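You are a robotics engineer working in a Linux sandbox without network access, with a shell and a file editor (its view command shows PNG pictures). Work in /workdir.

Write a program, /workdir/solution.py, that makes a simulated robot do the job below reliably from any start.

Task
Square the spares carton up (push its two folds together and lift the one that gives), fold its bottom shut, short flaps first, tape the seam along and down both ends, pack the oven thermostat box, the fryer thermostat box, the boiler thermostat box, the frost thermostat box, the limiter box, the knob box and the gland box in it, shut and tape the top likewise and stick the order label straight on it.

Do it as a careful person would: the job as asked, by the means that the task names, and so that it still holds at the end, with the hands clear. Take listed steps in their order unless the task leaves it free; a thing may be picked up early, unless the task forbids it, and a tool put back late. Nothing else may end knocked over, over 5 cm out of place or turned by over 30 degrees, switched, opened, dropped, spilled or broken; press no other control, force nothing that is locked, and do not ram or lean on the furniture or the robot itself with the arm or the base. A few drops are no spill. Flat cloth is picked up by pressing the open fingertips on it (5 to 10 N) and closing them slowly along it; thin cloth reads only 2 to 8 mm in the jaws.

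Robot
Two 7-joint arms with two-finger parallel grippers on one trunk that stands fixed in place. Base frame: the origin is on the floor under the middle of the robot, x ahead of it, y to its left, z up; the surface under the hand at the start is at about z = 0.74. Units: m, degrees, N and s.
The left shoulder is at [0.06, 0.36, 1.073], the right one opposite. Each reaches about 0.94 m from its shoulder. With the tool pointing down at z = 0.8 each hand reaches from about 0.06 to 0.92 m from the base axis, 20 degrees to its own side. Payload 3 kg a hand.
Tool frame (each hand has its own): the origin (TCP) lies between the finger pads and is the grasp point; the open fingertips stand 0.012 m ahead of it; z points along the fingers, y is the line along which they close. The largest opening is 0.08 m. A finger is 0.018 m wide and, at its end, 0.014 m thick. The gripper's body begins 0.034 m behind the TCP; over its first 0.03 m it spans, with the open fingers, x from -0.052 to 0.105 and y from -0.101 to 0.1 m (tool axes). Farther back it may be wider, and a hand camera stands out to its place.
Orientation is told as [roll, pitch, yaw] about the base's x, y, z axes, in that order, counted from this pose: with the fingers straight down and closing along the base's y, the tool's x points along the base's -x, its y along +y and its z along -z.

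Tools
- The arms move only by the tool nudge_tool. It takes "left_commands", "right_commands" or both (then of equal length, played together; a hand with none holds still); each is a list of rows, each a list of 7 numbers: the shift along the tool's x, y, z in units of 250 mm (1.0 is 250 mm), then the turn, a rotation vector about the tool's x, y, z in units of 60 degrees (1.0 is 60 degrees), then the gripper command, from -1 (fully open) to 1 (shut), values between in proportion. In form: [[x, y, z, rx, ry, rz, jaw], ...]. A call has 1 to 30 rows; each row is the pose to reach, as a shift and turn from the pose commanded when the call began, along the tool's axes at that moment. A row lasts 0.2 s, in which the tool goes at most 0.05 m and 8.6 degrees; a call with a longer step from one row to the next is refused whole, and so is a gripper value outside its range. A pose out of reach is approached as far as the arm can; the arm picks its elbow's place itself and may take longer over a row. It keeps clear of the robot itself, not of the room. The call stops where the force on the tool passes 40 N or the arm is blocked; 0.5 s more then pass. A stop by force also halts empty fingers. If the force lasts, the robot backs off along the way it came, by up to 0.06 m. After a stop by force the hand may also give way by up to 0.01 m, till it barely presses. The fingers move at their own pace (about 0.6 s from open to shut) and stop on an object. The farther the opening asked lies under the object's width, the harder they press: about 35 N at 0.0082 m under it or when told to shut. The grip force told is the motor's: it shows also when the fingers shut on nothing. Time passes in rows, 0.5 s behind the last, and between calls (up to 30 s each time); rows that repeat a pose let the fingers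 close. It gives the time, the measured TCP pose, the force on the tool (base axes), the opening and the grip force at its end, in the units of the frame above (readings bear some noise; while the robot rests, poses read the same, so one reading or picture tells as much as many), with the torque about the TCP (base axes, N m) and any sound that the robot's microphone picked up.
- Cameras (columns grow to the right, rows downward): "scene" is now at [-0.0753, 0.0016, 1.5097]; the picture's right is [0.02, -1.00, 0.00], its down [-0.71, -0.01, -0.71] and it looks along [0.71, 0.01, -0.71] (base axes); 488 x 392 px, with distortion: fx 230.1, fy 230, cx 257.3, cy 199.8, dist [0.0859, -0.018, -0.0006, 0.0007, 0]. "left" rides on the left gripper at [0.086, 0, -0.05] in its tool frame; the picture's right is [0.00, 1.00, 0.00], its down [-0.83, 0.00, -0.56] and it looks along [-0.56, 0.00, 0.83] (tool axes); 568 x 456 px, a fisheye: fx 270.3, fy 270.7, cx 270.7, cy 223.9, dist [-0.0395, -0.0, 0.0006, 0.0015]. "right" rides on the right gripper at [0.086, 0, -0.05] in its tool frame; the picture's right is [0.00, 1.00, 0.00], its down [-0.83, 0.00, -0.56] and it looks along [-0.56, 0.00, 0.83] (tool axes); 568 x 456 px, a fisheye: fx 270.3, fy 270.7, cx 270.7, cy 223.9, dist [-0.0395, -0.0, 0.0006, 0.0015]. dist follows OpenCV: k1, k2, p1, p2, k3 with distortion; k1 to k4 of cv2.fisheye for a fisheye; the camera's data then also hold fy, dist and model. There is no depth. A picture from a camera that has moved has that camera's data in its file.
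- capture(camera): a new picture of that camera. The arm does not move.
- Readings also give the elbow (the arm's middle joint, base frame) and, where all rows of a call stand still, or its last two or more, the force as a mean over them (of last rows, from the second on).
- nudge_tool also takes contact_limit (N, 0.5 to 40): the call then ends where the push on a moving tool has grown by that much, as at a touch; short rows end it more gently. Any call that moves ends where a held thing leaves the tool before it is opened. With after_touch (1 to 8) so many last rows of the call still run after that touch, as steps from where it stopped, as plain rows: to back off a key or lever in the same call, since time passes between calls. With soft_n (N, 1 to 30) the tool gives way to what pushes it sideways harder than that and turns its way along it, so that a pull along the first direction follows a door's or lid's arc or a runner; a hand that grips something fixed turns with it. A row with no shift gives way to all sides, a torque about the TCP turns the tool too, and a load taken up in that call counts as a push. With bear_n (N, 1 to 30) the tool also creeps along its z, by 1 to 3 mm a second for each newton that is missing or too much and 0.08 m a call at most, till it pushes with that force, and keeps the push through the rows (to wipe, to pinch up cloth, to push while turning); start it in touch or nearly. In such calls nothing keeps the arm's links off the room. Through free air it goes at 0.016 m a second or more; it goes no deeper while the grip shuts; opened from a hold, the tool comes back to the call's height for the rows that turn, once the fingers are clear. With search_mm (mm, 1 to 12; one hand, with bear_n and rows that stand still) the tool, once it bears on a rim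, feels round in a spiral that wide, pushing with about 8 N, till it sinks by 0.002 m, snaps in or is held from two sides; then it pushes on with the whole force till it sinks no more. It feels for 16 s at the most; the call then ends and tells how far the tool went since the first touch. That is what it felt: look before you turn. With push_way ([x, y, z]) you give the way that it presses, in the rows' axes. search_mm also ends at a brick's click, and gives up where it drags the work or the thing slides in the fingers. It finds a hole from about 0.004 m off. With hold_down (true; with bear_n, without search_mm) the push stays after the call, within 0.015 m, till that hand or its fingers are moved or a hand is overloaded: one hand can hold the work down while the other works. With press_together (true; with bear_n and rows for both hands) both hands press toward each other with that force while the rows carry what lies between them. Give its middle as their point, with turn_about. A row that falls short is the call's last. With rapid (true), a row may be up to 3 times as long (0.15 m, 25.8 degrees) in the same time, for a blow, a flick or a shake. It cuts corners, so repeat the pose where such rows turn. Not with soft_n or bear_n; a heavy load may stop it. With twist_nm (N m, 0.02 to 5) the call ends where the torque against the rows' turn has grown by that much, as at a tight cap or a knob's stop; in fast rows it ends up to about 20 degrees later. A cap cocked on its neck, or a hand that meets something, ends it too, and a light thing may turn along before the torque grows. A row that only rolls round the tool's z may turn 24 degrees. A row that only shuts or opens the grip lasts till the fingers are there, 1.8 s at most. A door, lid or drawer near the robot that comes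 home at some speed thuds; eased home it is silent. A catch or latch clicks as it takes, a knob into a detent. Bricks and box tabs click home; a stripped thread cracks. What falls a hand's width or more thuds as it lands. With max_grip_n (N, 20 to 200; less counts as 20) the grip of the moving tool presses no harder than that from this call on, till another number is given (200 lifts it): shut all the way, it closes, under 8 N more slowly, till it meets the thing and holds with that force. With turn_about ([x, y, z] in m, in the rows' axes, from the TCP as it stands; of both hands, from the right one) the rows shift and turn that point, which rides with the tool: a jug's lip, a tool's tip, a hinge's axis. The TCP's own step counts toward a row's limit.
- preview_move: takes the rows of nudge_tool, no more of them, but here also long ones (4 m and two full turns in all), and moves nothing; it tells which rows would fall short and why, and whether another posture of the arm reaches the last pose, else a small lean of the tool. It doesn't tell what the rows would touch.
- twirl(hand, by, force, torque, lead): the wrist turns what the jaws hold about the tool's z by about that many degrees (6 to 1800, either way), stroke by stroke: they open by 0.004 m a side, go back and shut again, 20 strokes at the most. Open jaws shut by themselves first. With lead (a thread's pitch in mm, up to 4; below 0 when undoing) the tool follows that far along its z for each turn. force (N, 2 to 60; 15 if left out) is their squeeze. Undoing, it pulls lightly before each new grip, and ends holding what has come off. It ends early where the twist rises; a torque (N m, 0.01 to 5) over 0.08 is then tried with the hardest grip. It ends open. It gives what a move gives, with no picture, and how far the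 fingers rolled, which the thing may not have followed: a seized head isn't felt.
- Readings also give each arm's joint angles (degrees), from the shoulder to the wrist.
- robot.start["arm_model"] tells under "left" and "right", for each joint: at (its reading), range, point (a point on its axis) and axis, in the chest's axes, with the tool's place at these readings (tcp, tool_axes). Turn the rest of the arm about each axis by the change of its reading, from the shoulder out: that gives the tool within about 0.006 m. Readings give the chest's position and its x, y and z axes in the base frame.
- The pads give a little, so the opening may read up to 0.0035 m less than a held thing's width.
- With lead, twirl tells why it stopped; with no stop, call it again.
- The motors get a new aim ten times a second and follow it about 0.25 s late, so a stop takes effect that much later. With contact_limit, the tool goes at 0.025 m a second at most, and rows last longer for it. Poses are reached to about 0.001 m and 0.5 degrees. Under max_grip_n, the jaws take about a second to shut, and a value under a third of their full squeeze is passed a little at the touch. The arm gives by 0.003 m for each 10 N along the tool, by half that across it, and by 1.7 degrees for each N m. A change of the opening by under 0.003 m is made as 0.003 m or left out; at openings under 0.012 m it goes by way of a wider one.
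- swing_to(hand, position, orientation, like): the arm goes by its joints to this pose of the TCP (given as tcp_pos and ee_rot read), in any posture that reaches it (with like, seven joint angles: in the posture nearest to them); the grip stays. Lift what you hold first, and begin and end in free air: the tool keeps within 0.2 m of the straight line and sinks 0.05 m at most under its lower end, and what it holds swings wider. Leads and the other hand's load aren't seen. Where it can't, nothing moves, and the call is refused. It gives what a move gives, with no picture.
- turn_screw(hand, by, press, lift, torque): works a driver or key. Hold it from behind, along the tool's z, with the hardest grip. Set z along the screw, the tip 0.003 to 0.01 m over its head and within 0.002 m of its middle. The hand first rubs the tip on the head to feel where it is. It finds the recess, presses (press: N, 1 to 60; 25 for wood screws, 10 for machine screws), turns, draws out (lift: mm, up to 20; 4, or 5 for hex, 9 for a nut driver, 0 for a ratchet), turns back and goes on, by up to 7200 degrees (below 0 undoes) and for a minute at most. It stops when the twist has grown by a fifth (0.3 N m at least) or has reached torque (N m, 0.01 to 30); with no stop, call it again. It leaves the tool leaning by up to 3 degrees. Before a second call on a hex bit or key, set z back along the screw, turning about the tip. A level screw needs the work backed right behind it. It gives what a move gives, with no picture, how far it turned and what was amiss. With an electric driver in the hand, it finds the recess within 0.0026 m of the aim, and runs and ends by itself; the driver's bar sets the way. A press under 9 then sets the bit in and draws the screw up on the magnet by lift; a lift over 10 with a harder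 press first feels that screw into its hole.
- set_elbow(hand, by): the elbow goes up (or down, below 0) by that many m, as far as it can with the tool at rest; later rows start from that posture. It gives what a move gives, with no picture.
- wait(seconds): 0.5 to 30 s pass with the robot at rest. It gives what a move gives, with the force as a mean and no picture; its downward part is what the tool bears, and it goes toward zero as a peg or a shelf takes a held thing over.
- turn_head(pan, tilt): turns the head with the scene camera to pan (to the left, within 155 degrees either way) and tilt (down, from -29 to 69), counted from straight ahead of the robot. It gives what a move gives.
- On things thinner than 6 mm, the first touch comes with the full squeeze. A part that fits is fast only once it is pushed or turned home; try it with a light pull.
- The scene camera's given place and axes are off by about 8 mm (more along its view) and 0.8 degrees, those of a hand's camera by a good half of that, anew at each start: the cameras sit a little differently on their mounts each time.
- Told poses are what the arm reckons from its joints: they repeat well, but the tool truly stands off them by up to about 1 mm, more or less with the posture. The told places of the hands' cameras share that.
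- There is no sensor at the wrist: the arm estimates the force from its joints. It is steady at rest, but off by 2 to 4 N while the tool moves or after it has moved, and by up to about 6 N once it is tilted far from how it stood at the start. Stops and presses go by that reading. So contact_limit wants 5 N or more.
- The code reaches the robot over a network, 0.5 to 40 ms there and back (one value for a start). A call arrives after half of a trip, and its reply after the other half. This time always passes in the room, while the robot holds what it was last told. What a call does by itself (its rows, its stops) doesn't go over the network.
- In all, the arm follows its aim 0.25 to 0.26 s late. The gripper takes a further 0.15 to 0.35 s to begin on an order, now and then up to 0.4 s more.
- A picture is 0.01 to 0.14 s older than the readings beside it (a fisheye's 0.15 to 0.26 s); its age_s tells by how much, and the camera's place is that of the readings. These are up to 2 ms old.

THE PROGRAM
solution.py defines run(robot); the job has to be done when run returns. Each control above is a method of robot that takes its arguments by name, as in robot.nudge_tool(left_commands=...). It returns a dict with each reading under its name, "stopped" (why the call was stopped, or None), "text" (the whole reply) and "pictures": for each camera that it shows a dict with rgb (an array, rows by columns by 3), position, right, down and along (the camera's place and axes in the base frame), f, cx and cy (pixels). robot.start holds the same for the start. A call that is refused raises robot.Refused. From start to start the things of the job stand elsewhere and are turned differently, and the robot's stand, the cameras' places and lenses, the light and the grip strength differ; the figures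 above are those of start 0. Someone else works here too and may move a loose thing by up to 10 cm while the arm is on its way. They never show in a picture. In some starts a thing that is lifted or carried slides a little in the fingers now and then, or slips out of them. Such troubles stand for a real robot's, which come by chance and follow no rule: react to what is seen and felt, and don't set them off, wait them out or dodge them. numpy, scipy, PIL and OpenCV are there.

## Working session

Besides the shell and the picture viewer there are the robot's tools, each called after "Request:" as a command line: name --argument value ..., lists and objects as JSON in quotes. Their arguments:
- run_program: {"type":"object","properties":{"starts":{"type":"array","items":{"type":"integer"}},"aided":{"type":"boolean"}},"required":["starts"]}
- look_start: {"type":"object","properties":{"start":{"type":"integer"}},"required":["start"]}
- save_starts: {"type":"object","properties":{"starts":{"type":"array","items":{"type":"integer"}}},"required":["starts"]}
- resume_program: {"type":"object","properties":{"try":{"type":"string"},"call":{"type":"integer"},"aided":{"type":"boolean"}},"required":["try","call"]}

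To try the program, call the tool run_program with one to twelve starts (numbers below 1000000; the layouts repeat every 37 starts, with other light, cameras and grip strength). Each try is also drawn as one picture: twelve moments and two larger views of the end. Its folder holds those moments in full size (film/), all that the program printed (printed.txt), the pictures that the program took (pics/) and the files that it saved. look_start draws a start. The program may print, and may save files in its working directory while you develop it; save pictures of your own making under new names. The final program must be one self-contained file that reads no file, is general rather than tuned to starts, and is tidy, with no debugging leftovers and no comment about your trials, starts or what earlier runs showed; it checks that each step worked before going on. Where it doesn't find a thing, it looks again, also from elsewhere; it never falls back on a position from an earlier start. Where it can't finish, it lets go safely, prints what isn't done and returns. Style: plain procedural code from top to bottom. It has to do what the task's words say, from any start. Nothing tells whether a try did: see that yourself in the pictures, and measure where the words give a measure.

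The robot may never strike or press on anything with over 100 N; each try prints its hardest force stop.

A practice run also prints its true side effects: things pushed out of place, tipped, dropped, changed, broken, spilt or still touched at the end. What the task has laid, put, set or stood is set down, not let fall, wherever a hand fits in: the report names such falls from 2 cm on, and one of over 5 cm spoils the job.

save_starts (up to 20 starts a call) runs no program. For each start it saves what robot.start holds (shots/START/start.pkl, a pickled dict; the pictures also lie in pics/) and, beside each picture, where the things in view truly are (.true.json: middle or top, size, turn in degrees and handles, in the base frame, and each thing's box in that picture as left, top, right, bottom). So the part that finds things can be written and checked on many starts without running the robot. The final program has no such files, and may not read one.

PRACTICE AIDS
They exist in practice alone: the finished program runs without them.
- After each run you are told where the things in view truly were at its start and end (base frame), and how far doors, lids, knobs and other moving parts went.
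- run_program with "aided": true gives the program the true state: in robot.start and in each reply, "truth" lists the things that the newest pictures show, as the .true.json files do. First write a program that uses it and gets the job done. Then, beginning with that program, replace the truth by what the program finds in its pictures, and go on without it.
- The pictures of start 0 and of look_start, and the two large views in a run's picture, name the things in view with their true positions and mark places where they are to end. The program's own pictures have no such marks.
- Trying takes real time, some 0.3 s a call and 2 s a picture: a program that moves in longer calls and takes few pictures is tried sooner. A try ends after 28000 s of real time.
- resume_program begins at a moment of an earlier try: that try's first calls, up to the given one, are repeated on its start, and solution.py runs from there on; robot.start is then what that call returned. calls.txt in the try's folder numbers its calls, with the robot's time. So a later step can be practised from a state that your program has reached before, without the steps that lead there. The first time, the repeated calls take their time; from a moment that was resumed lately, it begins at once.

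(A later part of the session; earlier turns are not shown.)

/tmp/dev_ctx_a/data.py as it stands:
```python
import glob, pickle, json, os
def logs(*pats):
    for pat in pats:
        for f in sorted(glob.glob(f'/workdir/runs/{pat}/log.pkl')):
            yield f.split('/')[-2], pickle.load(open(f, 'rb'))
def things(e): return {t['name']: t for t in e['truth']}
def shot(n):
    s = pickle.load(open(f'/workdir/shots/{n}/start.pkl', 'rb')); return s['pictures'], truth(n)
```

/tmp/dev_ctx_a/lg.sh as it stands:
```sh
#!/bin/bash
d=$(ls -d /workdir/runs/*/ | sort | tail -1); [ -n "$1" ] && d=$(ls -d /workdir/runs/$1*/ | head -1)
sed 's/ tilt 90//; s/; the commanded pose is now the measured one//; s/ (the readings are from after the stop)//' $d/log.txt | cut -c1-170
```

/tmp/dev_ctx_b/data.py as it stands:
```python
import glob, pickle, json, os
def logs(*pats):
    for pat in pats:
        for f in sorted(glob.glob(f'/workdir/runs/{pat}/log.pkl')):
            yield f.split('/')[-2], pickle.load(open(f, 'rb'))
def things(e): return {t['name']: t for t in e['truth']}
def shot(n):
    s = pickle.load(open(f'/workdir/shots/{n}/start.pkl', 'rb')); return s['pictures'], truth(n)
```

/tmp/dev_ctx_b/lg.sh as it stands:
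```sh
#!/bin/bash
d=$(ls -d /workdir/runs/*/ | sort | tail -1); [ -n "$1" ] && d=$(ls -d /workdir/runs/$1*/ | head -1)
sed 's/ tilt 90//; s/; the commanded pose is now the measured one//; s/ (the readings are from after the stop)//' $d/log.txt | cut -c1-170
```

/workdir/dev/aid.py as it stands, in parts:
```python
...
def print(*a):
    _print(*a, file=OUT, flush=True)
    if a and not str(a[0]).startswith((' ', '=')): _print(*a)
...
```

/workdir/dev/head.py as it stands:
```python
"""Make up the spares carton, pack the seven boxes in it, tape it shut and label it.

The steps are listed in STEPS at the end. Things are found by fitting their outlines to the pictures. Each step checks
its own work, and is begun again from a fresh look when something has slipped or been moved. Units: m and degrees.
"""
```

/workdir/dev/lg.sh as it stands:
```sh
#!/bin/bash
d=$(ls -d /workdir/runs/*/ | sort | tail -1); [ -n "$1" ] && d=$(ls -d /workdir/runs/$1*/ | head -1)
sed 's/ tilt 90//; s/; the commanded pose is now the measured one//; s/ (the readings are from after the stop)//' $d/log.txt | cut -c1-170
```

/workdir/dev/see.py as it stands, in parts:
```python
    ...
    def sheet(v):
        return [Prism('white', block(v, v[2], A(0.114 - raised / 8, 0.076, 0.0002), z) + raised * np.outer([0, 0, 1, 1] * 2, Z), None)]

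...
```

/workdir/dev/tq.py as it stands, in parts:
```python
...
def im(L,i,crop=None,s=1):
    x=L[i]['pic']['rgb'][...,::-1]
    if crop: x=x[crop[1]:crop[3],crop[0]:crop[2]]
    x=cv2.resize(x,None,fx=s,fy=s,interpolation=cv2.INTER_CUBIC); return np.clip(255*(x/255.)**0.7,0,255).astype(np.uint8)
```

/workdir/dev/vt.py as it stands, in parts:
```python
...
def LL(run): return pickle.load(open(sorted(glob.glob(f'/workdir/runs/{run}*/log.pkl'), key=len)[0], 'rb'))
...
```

```bash
cd /workdir/dev; cat vt.py | head -60; cat tq.py; ls /workdir/runs/124_start328/pics | grep png | tr '\n' ' '; sed -n 195,215p /workdir/runs/124_start328/calls.txt | cut -c1-200
```

```text
import time, traceback
exec(open('/workdir/dev/offl.py').read()); exec(open('/workdir/dev/data.py').read())
for _f in 'vision see job pack gun label'.split(): exec(''.join(l for l in open(f'/workdir/dev/{_f}.py') if '#DEV' not in l))
def V(e):
    if 'state' in e:
        for k, v in e['state'].items(): setattr(S, k, v)
        S.boxes = {k: Block(*b) for k, b in S.boxes.items()}
    return view_of(e['cam'], e['pic'])
def mm(v): return '[' + ' '.join(f'{1000 * x:.1f}' for x in v) + ']'
def LL(run): return pickle.load(open(sorted(glob.glob(f'/workdir/runs/{run}*/log.pkl'), key=len)[0], 'rb'))
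def draw(view, prisms, scale=2, crop=True, radius=3):
    im = cv2.resize(view.lens['rgb'][..., ::-1], None, fx=scale, fy=scale, interpolation=cv2.INTER_CUBIC); im = np.clip(255 * (im / 255.0) ** 0.7, 0, 255).astype(np.uint8); U = []
    for p in prisms:
        for i, j in outline(view, p.corners):
            if p.edges is None or (i, j) in p.edges:
                uv = project(view, np.linspace(p.corners[i], p.corners[j], 14)); U.append(uv)
                for u in uv: cv2.circle(im, tuple(((u + 0.5) * scale - 0.5).round().astype(int)), 1, (255, 255, 0), -1)
    if crop and U:
        U = np.vstack(U); a = np.maximum((U.min(0) - 15) * scale, 0).astype(int); b = np.maximum((U.max(0) + 15) * scale, 30).astype(int); im = im[a[1]:b[1], a[0]:b[0]]
    return im
def sheet(ims, cols, size=None):
    if size: ims = [cv2.resize(i, None, fx=size / max(i.shape[:2]), fy=size / max(i.shape[:2]), interpolation=cv2.INTER_AREA) for i in ims if i.size]
    H = max(i.shape[0] for i in ims); W = max(i.shape[1] for i in ims)
    ims = [cv2.copyMakeBorder(i, 0, H - i.shape[0], 0, W - i.shape[1], cv2.BORDER_CONSTANT) for i in ims]
    while len(ims) % cols: ims.append(np.zeros_like(ims[0]))
    cv2.imwrite('/workdir/view/a.png', np.vstack([np.hstack(ims[i:i + cols]) for i in range(0, len(ims), cols)]))
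def PICS(run):
    import json
    out = []
    for f in sorted(glob.glob(f'/workdir/runs/{run}/pics/*.png')):
        if not __import__('os').path.exists(f[:-3] + 'json'): continue
        d = json.load(open(f[:-3] + 'json')); d = {k: (np.array(v) if isinstance(v, list) and k != 'dist' else v) for k, v in d.items()}
        d['rgb'] = cv2.imread(f)[..., ::-1].copy(); n, cam = f.split('/')[-1][:-4].split('_')[:2]
        out.append((int(n), view_of(cam, d)))
    return out
exec(open('/workdir/dev/vt.py').read())
def im(L,i,crop=None,s=1):
    x=L[i]['pic']['rgb'][...,::-1]
    if crop: x=x[crop[1]:crop[3],crop[0]:crop[2]]
    x=cv2.resize(x,None,fx=s,fy=s,interpolation=cv2.INTER_CUBIC); return np.clip(255*(x/255.)**0.7,0,255).astype(np.uint8)
000_left.png 000_right.png 000_scene.png 002_scene.png 003_scene.png 006_left.png 010_left.png 015_left.png 020_left.png 027_right.png 030_right.png 034_right.png 039_right.png 043_scene.png 046_left.png 050_left.png 054_left.png 070_left.png 087_left.png 097_left.png 101_left.png 117_right.png 120_left.png 121_right.png 147_left.png 148_right.png 150_left.png 151_right.png 157_left.png 158_right.png 169_left.png 170_right.png 180_left.png 181_right.png 183_left.png 184_right.png 191_scene.png 193_left.png 194_right.png 197_right.png 209_scene.png 215_left.png 246_scene.png 254_scene.png 260_right.png 262_left.png 263_right.png 266_right.png 272_scene.png 278_left.png 315_scene.png 319_scene.png 325_right.png 327_left.png 328_right.png 333_left.png 338_left.png 340_left.png 341_right.png 356_scene.png 358_left.png 359_right.png 366_left.png 367_right.png 374_scene.png 376_left.png 377_right.png 379_left.png 380_right.png 384_left.png 387_left.png 392_right.png 393_scene.png 403_left.png 408_right.png 409_scene.png 420_left.png 425_right.png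 426_scene.png 437_left.png 442_right.png 443_scene.png 452_left.png 455_left.png 460_right.png 461_scene.png 473_left.png 478_right.png 479_scene.png 489_left.png 494_right.png 495_scene.png 503_left.png 505_left.png 506_right.png 516_left.png 517_right.png 526_left.png 527_right.png 529_left.png 530_right.png 536_scene.png 538_left.png 539_right.png 542_right.png 547_scene.png 553_left.png 585_scene.png 589_scene.png 595_right.png 597_left.png 598_right.png 603_left.png 607_left.png 609_left.png 610_right.png 613_left.png 615_left.png 616_right.png 620_right.png 630_left.png 640_left.png 641_right.png 644_left.png 652_left.png 653_right.png 656_left.png 658_scene.png 660_left.png 195 378.6 s nudge_tool
196 379.7 s nudge_tool
197 380.6 s nudge_tool
198 382.5 s nudge_tool
199 383.9 s nudge_tool
200 386.0 s nudge_tool
201 387.3 s nudge_tool
202 388.2 s nudge_tool
203 389.3 s nudge_tool
204 390.2 s nudge_tool
205 391.1 s nudge_tool
206 392.1 s nudge_tool
207 393.0 s nudge_tool
208 393.0 s capture
209 394.2 s nudge_tool
210 396.3 s nudge_tool
211 397.4 s nudge_tool
212 398.6 s nudge_tool
213 401.2 s nudge_tool
214 406.9 s nudge_tool
215 408.4 s nudge_tool
```

View /workdir/runs/124_start328/film.png

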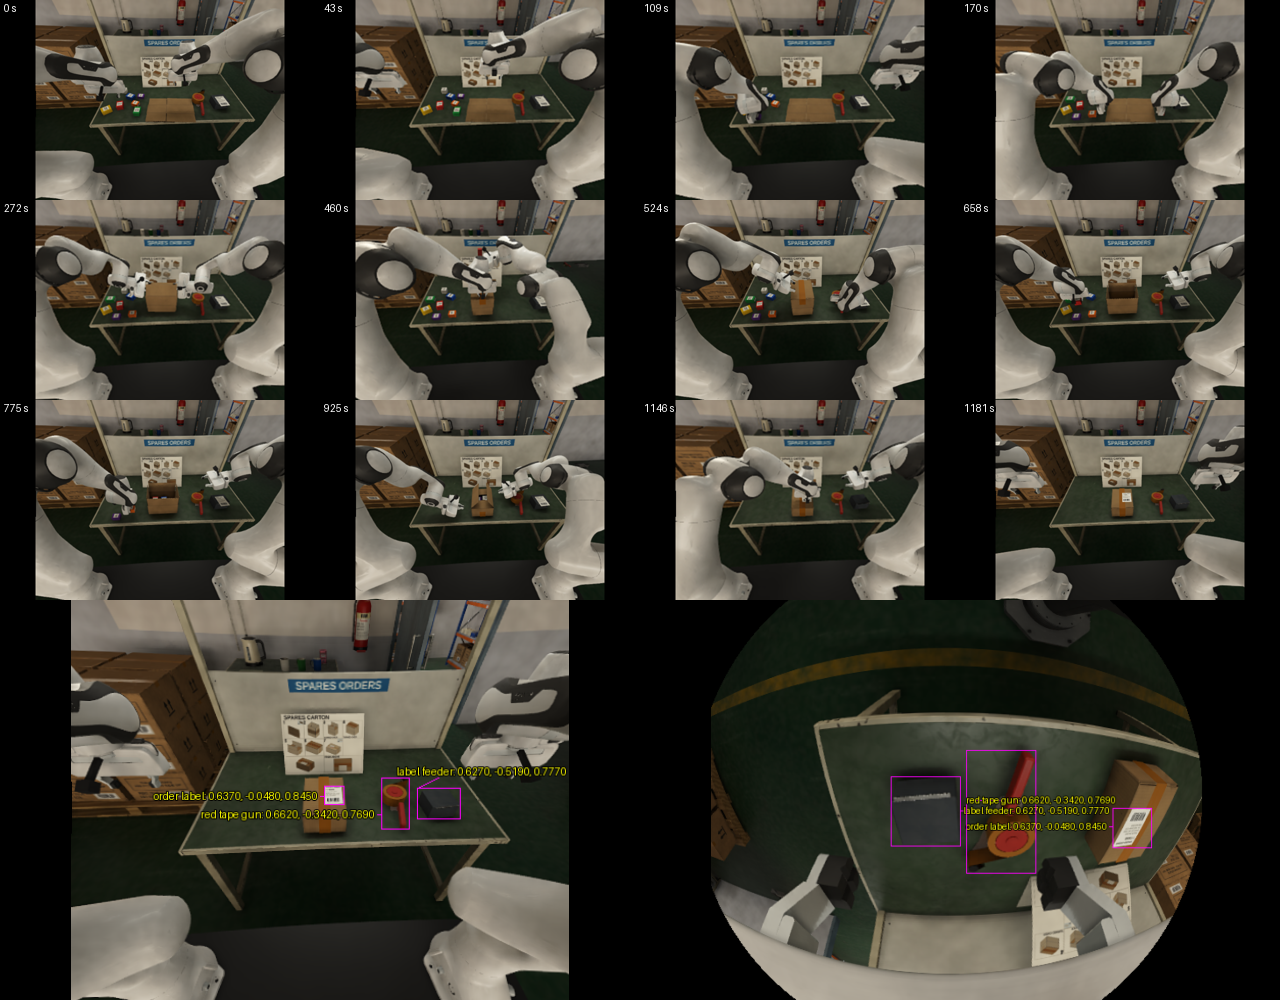

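```bash
cd /workdir/dev; cat > /tmp/q.py <<'E'
exec(open('/workdir/dev/tq.py').read())
L=LL('124_start328')
for i,e in enumerate(L):
    if 'pic' in e: print(i, e.get('cam'), {k:v for k,v in e.items() if k not in('pic','state','cam','truth')})
E
python3 /tmp/q.py | cut -c1-160 | sed -n 25,70p
```

```text
       [ 0.,  0., -1.]]))}, 'open': {'left': 0.08, 'right': 0.08}, 'call': 13}
5 left {'tag': 'look_over', 'pose': {'left': (array([0.557, 0.208, 1.12 ]), array([[-1.   ,  0.002,  0.002],
       [ 0.002,  1.   , -0.   ],
       [-0.002, -0.   , -1.   ]])), 'right': (array([ 0.42, -0.48,  1.1 ]), array([[-1.,  0.,  0.],
       [ 0.,  1.,  0.],
       [ 0.,  0., -1.]]))}, 'open': {'left': 0.08, 'right': 0.08}, 'call': 17}
6 right {'tag': 'look_over', 'pose': {'left': (array([0.421, 0.479, 1.1  ]), array([[-1.   ,  0.002,  0.002],
       [ 0.002,  1.   , -0.   ],
       [-0.002, -0.   , -1.   ]])), 'right': (array([ 0.527, -0.112,  1.05 ]), array([[-1.,  0.,  0.],
       [ 0.,  1.,  0.],
       [ 0.,  0., -1.]]))}, 'open': {'left': 0.08, 'right': 0.08}, 'call': 22}
7 right {'tag': 'look_over', 'pose': {'left': (array([0.421, 0.479, 1.1  ]), array([[-1.   ,  0.002,  0.002],
       [ 0.002,  1.   , -0.   ],
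       [-0.002, -0.   , -1.   ]])), 'right': (array([ 0.607, -0.162,  0.95 ]), array([[ 0.002, -1.   , -0.003],
       [-1.   , -0.002, -0.002],
       [ 0.002,  0.003, -1.   ]]))}, 'open': {'left': 0.08, 'right': 0.08}, 'call': 25}
8 right {'tag': 'look_over', 'pose': {'left': (array([0.421, 0.479, 1.1  ]), array([[-1.   ,  0.002,  0.002],
       [ 0.002,  1.   , -0.   ],
       [-0.002, -0.   , -1.   ]])), 'right': (array([ 0.617, -0.092,  1.05 ]), array([[ 1.   , -0.003,  0.003],
       [-0.003, -1.   , -0.002],
       [ 0.003,  0.002, -1.   ]]))}, 'open': {'left': 0.08, 'right': 0.08}, 'call': 28}
9 right {'tag': 'look_over', 'pose': {'left': (array([0.421, 0.479, 1.1  ]), array([[-1.   ,  0.002,  0.002],
       [ 0.002,  1.   , -0.   ],
       [-0.002, -0.   , -1.   ]])), 'right': (array([ 0.557, -0.332,  1.12 ]), array([[-1.   , -0.002,  0.   ],
       [-0.002,  1.   ,  0.   ],
       [ 0.   ,  0.   , -1.   ]]))}, 'open': {'left': 0.08, 'right': 0.08}, 'call': 32}
10 scene {'tag': 'find_flat_carton', 'pose': {'left': (array([0.42, 0.48, 1.1 ]), array([[-1.   ,  0.002,  0.002],
       [ 0.002,  1.   , -0.   ],
       [-0.002, -0.   , -1.   ]])), 'right': (array([ 0.42 , -0.48 ,  1.099]), array([[-1.   , -0.002,  0.   ],
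       [-0.002,  1.   ,  0.   ],
       [ 0.   ,  0.   , -1.   ]]))}, 'open': {'left': 0.08, 'right': 0.08}, 'call': 35}
11 left {'tag': 'find_boxes', 'pose': {'left': (array([0.6 , 0.32, 1.14]), array([[-1.   ,  0.002,  0.002],
       [ 0.002,  1.   , -0.   ],
       [-0.002, -0.   , -1.   ]])), 'right': (array([ 0.42 , -0.479,  1.1  ]), array([[-1.   , -0.002,  0.   ],
       [-0.002,  1.   ,  0.   ],
       [ 0.   ,  0.   , -1.   ]]))}, 'open': {'left': 0.08, 'right': 0.08}, 'call': 38}
12 left {'tag': 'find_boxes', 'pose': {'left': (array([0.72, 0.3 , 1.14]), array([[-0.503,  0.864, -0.003],
       [ 0.864,  0.503, -0.002],
       [ 0.   , -0.003, -1.   ]])), 'right': (array([ 0.42, -0.48,  1.1 ]), array([[-1.   , -0.002,  0.   ],
       [-0.002,  1.   ,  0.   ],
       [ 0.   ,  0.   , -1.   ]]))}, 'open': {'left': 0.08, 'right': 0.08}, 'call': 41}
13 left {'tag': 'pick', 'pose': {'left': (array([0.562, 0.206, 0.865]), array([[-0.996,  0.094, -0.002],
       [ 0.094,  0.996, -0.002],
       [ 0.002, -0.002, -1.   ]])), 'right': (array([ 0.42, -0.48,  1.1 ]), array([[-1.,  0.,  0.],
       [ 0.,  1.,  0.],
       [ 0.,  0., -1.]]))}, 'open': {'left': 0.07, 'right': 0.08}, 'call': 44}
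```

```bash
cd /workdir/dev; cat > /tmp/q.py <<'E'
exec(open('/workdir/dev/tq.py').read())
L=LL('124_start328')
print([(i,e['cam'],e['tag'],e['call']) for i,e in enumerate(L) if 'pic' in e and 165<e['call']<300])
E
python3 /tmp/q.py
```

```text
[(37, 'scene', 'gun gripped', 174), (38, 'left', 'tape', 180), (39, 'scene', 'trouble', 208), (40, 'scene', 'gun back', 216), (41, 'right', 'find_gun', 222), (42, 'left', 'find_carton', 225), (43, 'right', 'find_carton', 225), (44, 'right', 'find_gun', 228), (45, 'scene', 'gun gripped', 233), (46, 'left', 'tape', 239), (47, 'scene', 'taped', 273), (48, 'scene', 'gun back', 277), (49, 'right', 'find_gun', 283), (50, 'left', 'find_carton', 286), (51, 'right', 'find_carton', 286), (52, 'left', 'end_is_taped', 291), (53, 'left', 'end_is_taped', 295), (54, 'left', 'find_carton', 298), (55, 'right', 'find_carton', 298)]
```

```bash
cd /workdir/dev; cat > /tmp/q.py <<'E'
exec(open('/workdir/dev/tq.py').read())
L=LL('124_start328')
sheet([im(L,39,(170,120,370,280),3),im(L,40,(170,120,370,280),3),im(L,42),im(L,46),im(L,47,(170,120,370,280),3),im(L,48,(170,120,370,280),3),im(L,50),im(L,52),im(L,53)],3,560)
E
python3 /tmp/q.py
```

```text
(no output)
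```

View /workdir/view/a.png

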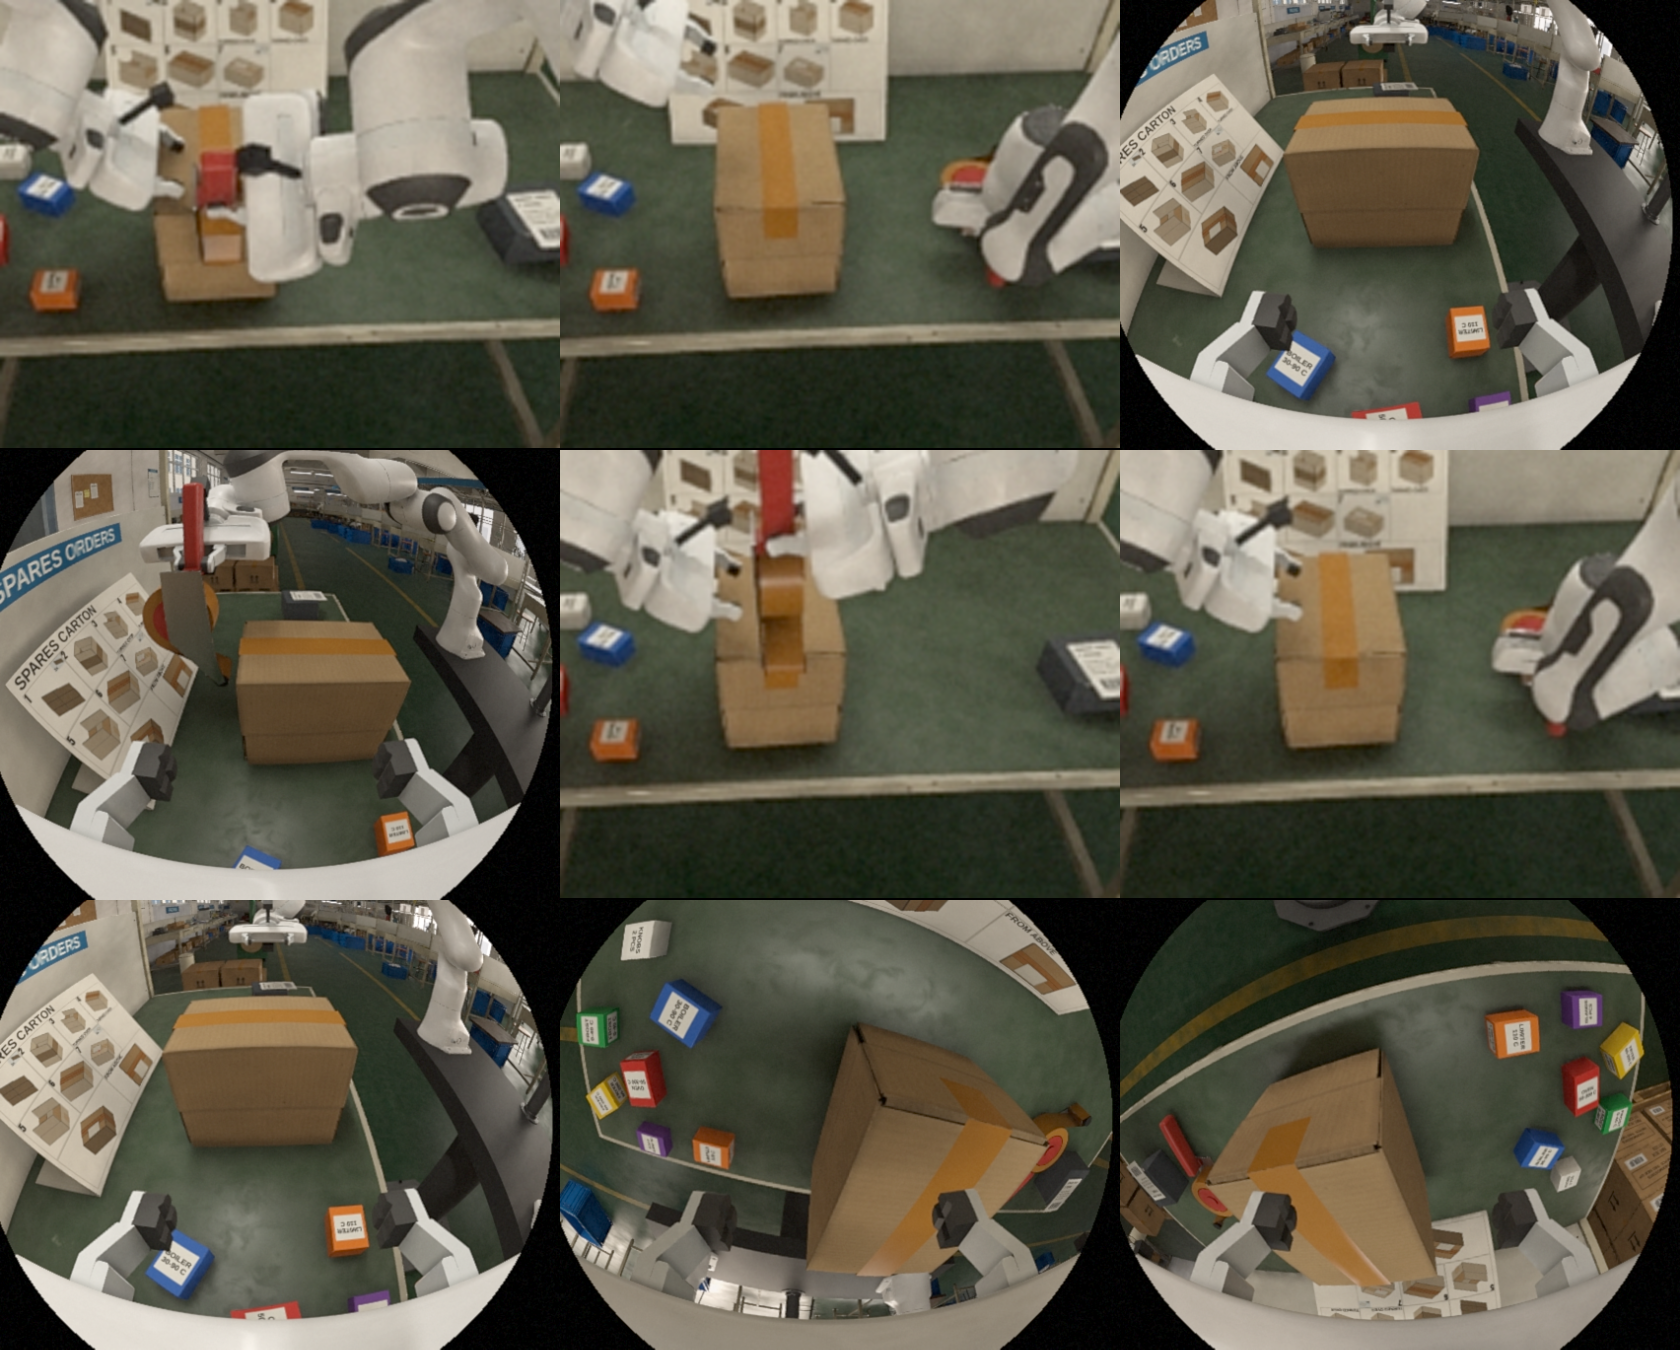

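```bash
cd /workdir/dev; for s in $(seq 323 334); do echo -n "$s "; ./lg.sh 124_start$s | grep 'gla\[' | tail -1; done; ./b.py; cp /workdir/solution.py sol_125.py; wc /workdir/solution.py
```

```text
323    ove[46 62 767]94/0 fry[-45 59 767]91/0 boi[46 -15 765]91/4 fro[-42 -16 765]91/4 lim[38 57 805]93/0 kno[-31 -17 807]91/4 gla[37 -16 801]91/4
324    ove[41 59 767]89/0 fry[-43 56 767]92/0 boi[43 -15 766]91/4 fro[-41 -17 766]91/5 lim[31 61 805]93/0 kno[-29 -17 807]1/5 gla[34 -17 801]91/4
325    ove[43 67 767]91/0 fry[-43 67 767]91/0 boi[43 -14 766]91/4 fro[-42 -17 766]91/5 lim[34 58 805]92/0 kno[-28 -17 807]91/5 gla[35 -16 801]92/4
326    ove[44 64 767]93/0 fry[-44 67 767]90/0 boi[42 -16 766]90/4 fro[-42 -17 766]91/4 lim[36 57 805]93/0 kno[-29 -17 807]1/4 gla[36 -18 801]90/4
327    ove[46 63 767]92/0 fry[-45 67 767]88/0 boi[43 -15 766]90/4 fro[-43 -16 766]90/4 lim[34 58 805]94/0 kno[-32 -16 807]90/4 gla[35 -17 801]90/4
328    ove[43 67 767]89/0 fry[-42 68 767]90/0 boi[42 -15 765]91/4 fro[-41 -16 766]91/4 lim[35 58 805]92/0 kno[-30 -16 807]90/4 gla[35 -17 801]90/4
329    ove[44 64 767]92/0 fry[-43 59 767]89/0 boi[43 -15 766]92/5 fro[-40 -16 766]92/4 lim[34 57 805]91/0 kno[-29 -17 807]91/4 gla[35 -17 801]91/5
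330    ove[42 57 767]90/0 fry[-45 58 767]89/0 boi[45 -15 765]91/4 fro[-43 -16 766]90/4 lim[35 56 805]90/0 kno[-29 -16 807]0/4 gla[36 -17 801]90/4
331    ove[45 62 767]91/0 fry[-43 69 767]90/0 boi[41 -15 766]91/5 fro[-41 -16 766]90/5 lim[35 58 805]91/0 kno[-30 -17 807]0/5 gla[35 -17 801]91/5
332    ove[43 62 767]92/0 fry[-42 57 767]91/0 boi[40 -14 766]92/5 fro[-40 -16 766]91/5 lim[34 57 805]92/0 kno[-28 -17 807]1/5 gla[33 -16 801]92/5
333    ove[44 60 767]93/0 fry[-45 67 767]91/0 boi[44 -15 765]91/4 fro[-42 -17 766]92/4 lim[36 57 805]92/0 kno[-29 -17 807]92/4 gla[37 -16 801]92/4
334    ove[40 66 767]92/0 fry[-41 61 767]89/0 boi[41 -13 766]92/5 fro[-39 -17 766]91/5 lim[33 57 805]91/0 kno[-28 -18 807]1/5 gla[34 -17 801]90/5
unused set()
1689 lines; longest 140 ; over 140: 0
 1689 11185 80568 /workdir/solution.py
```

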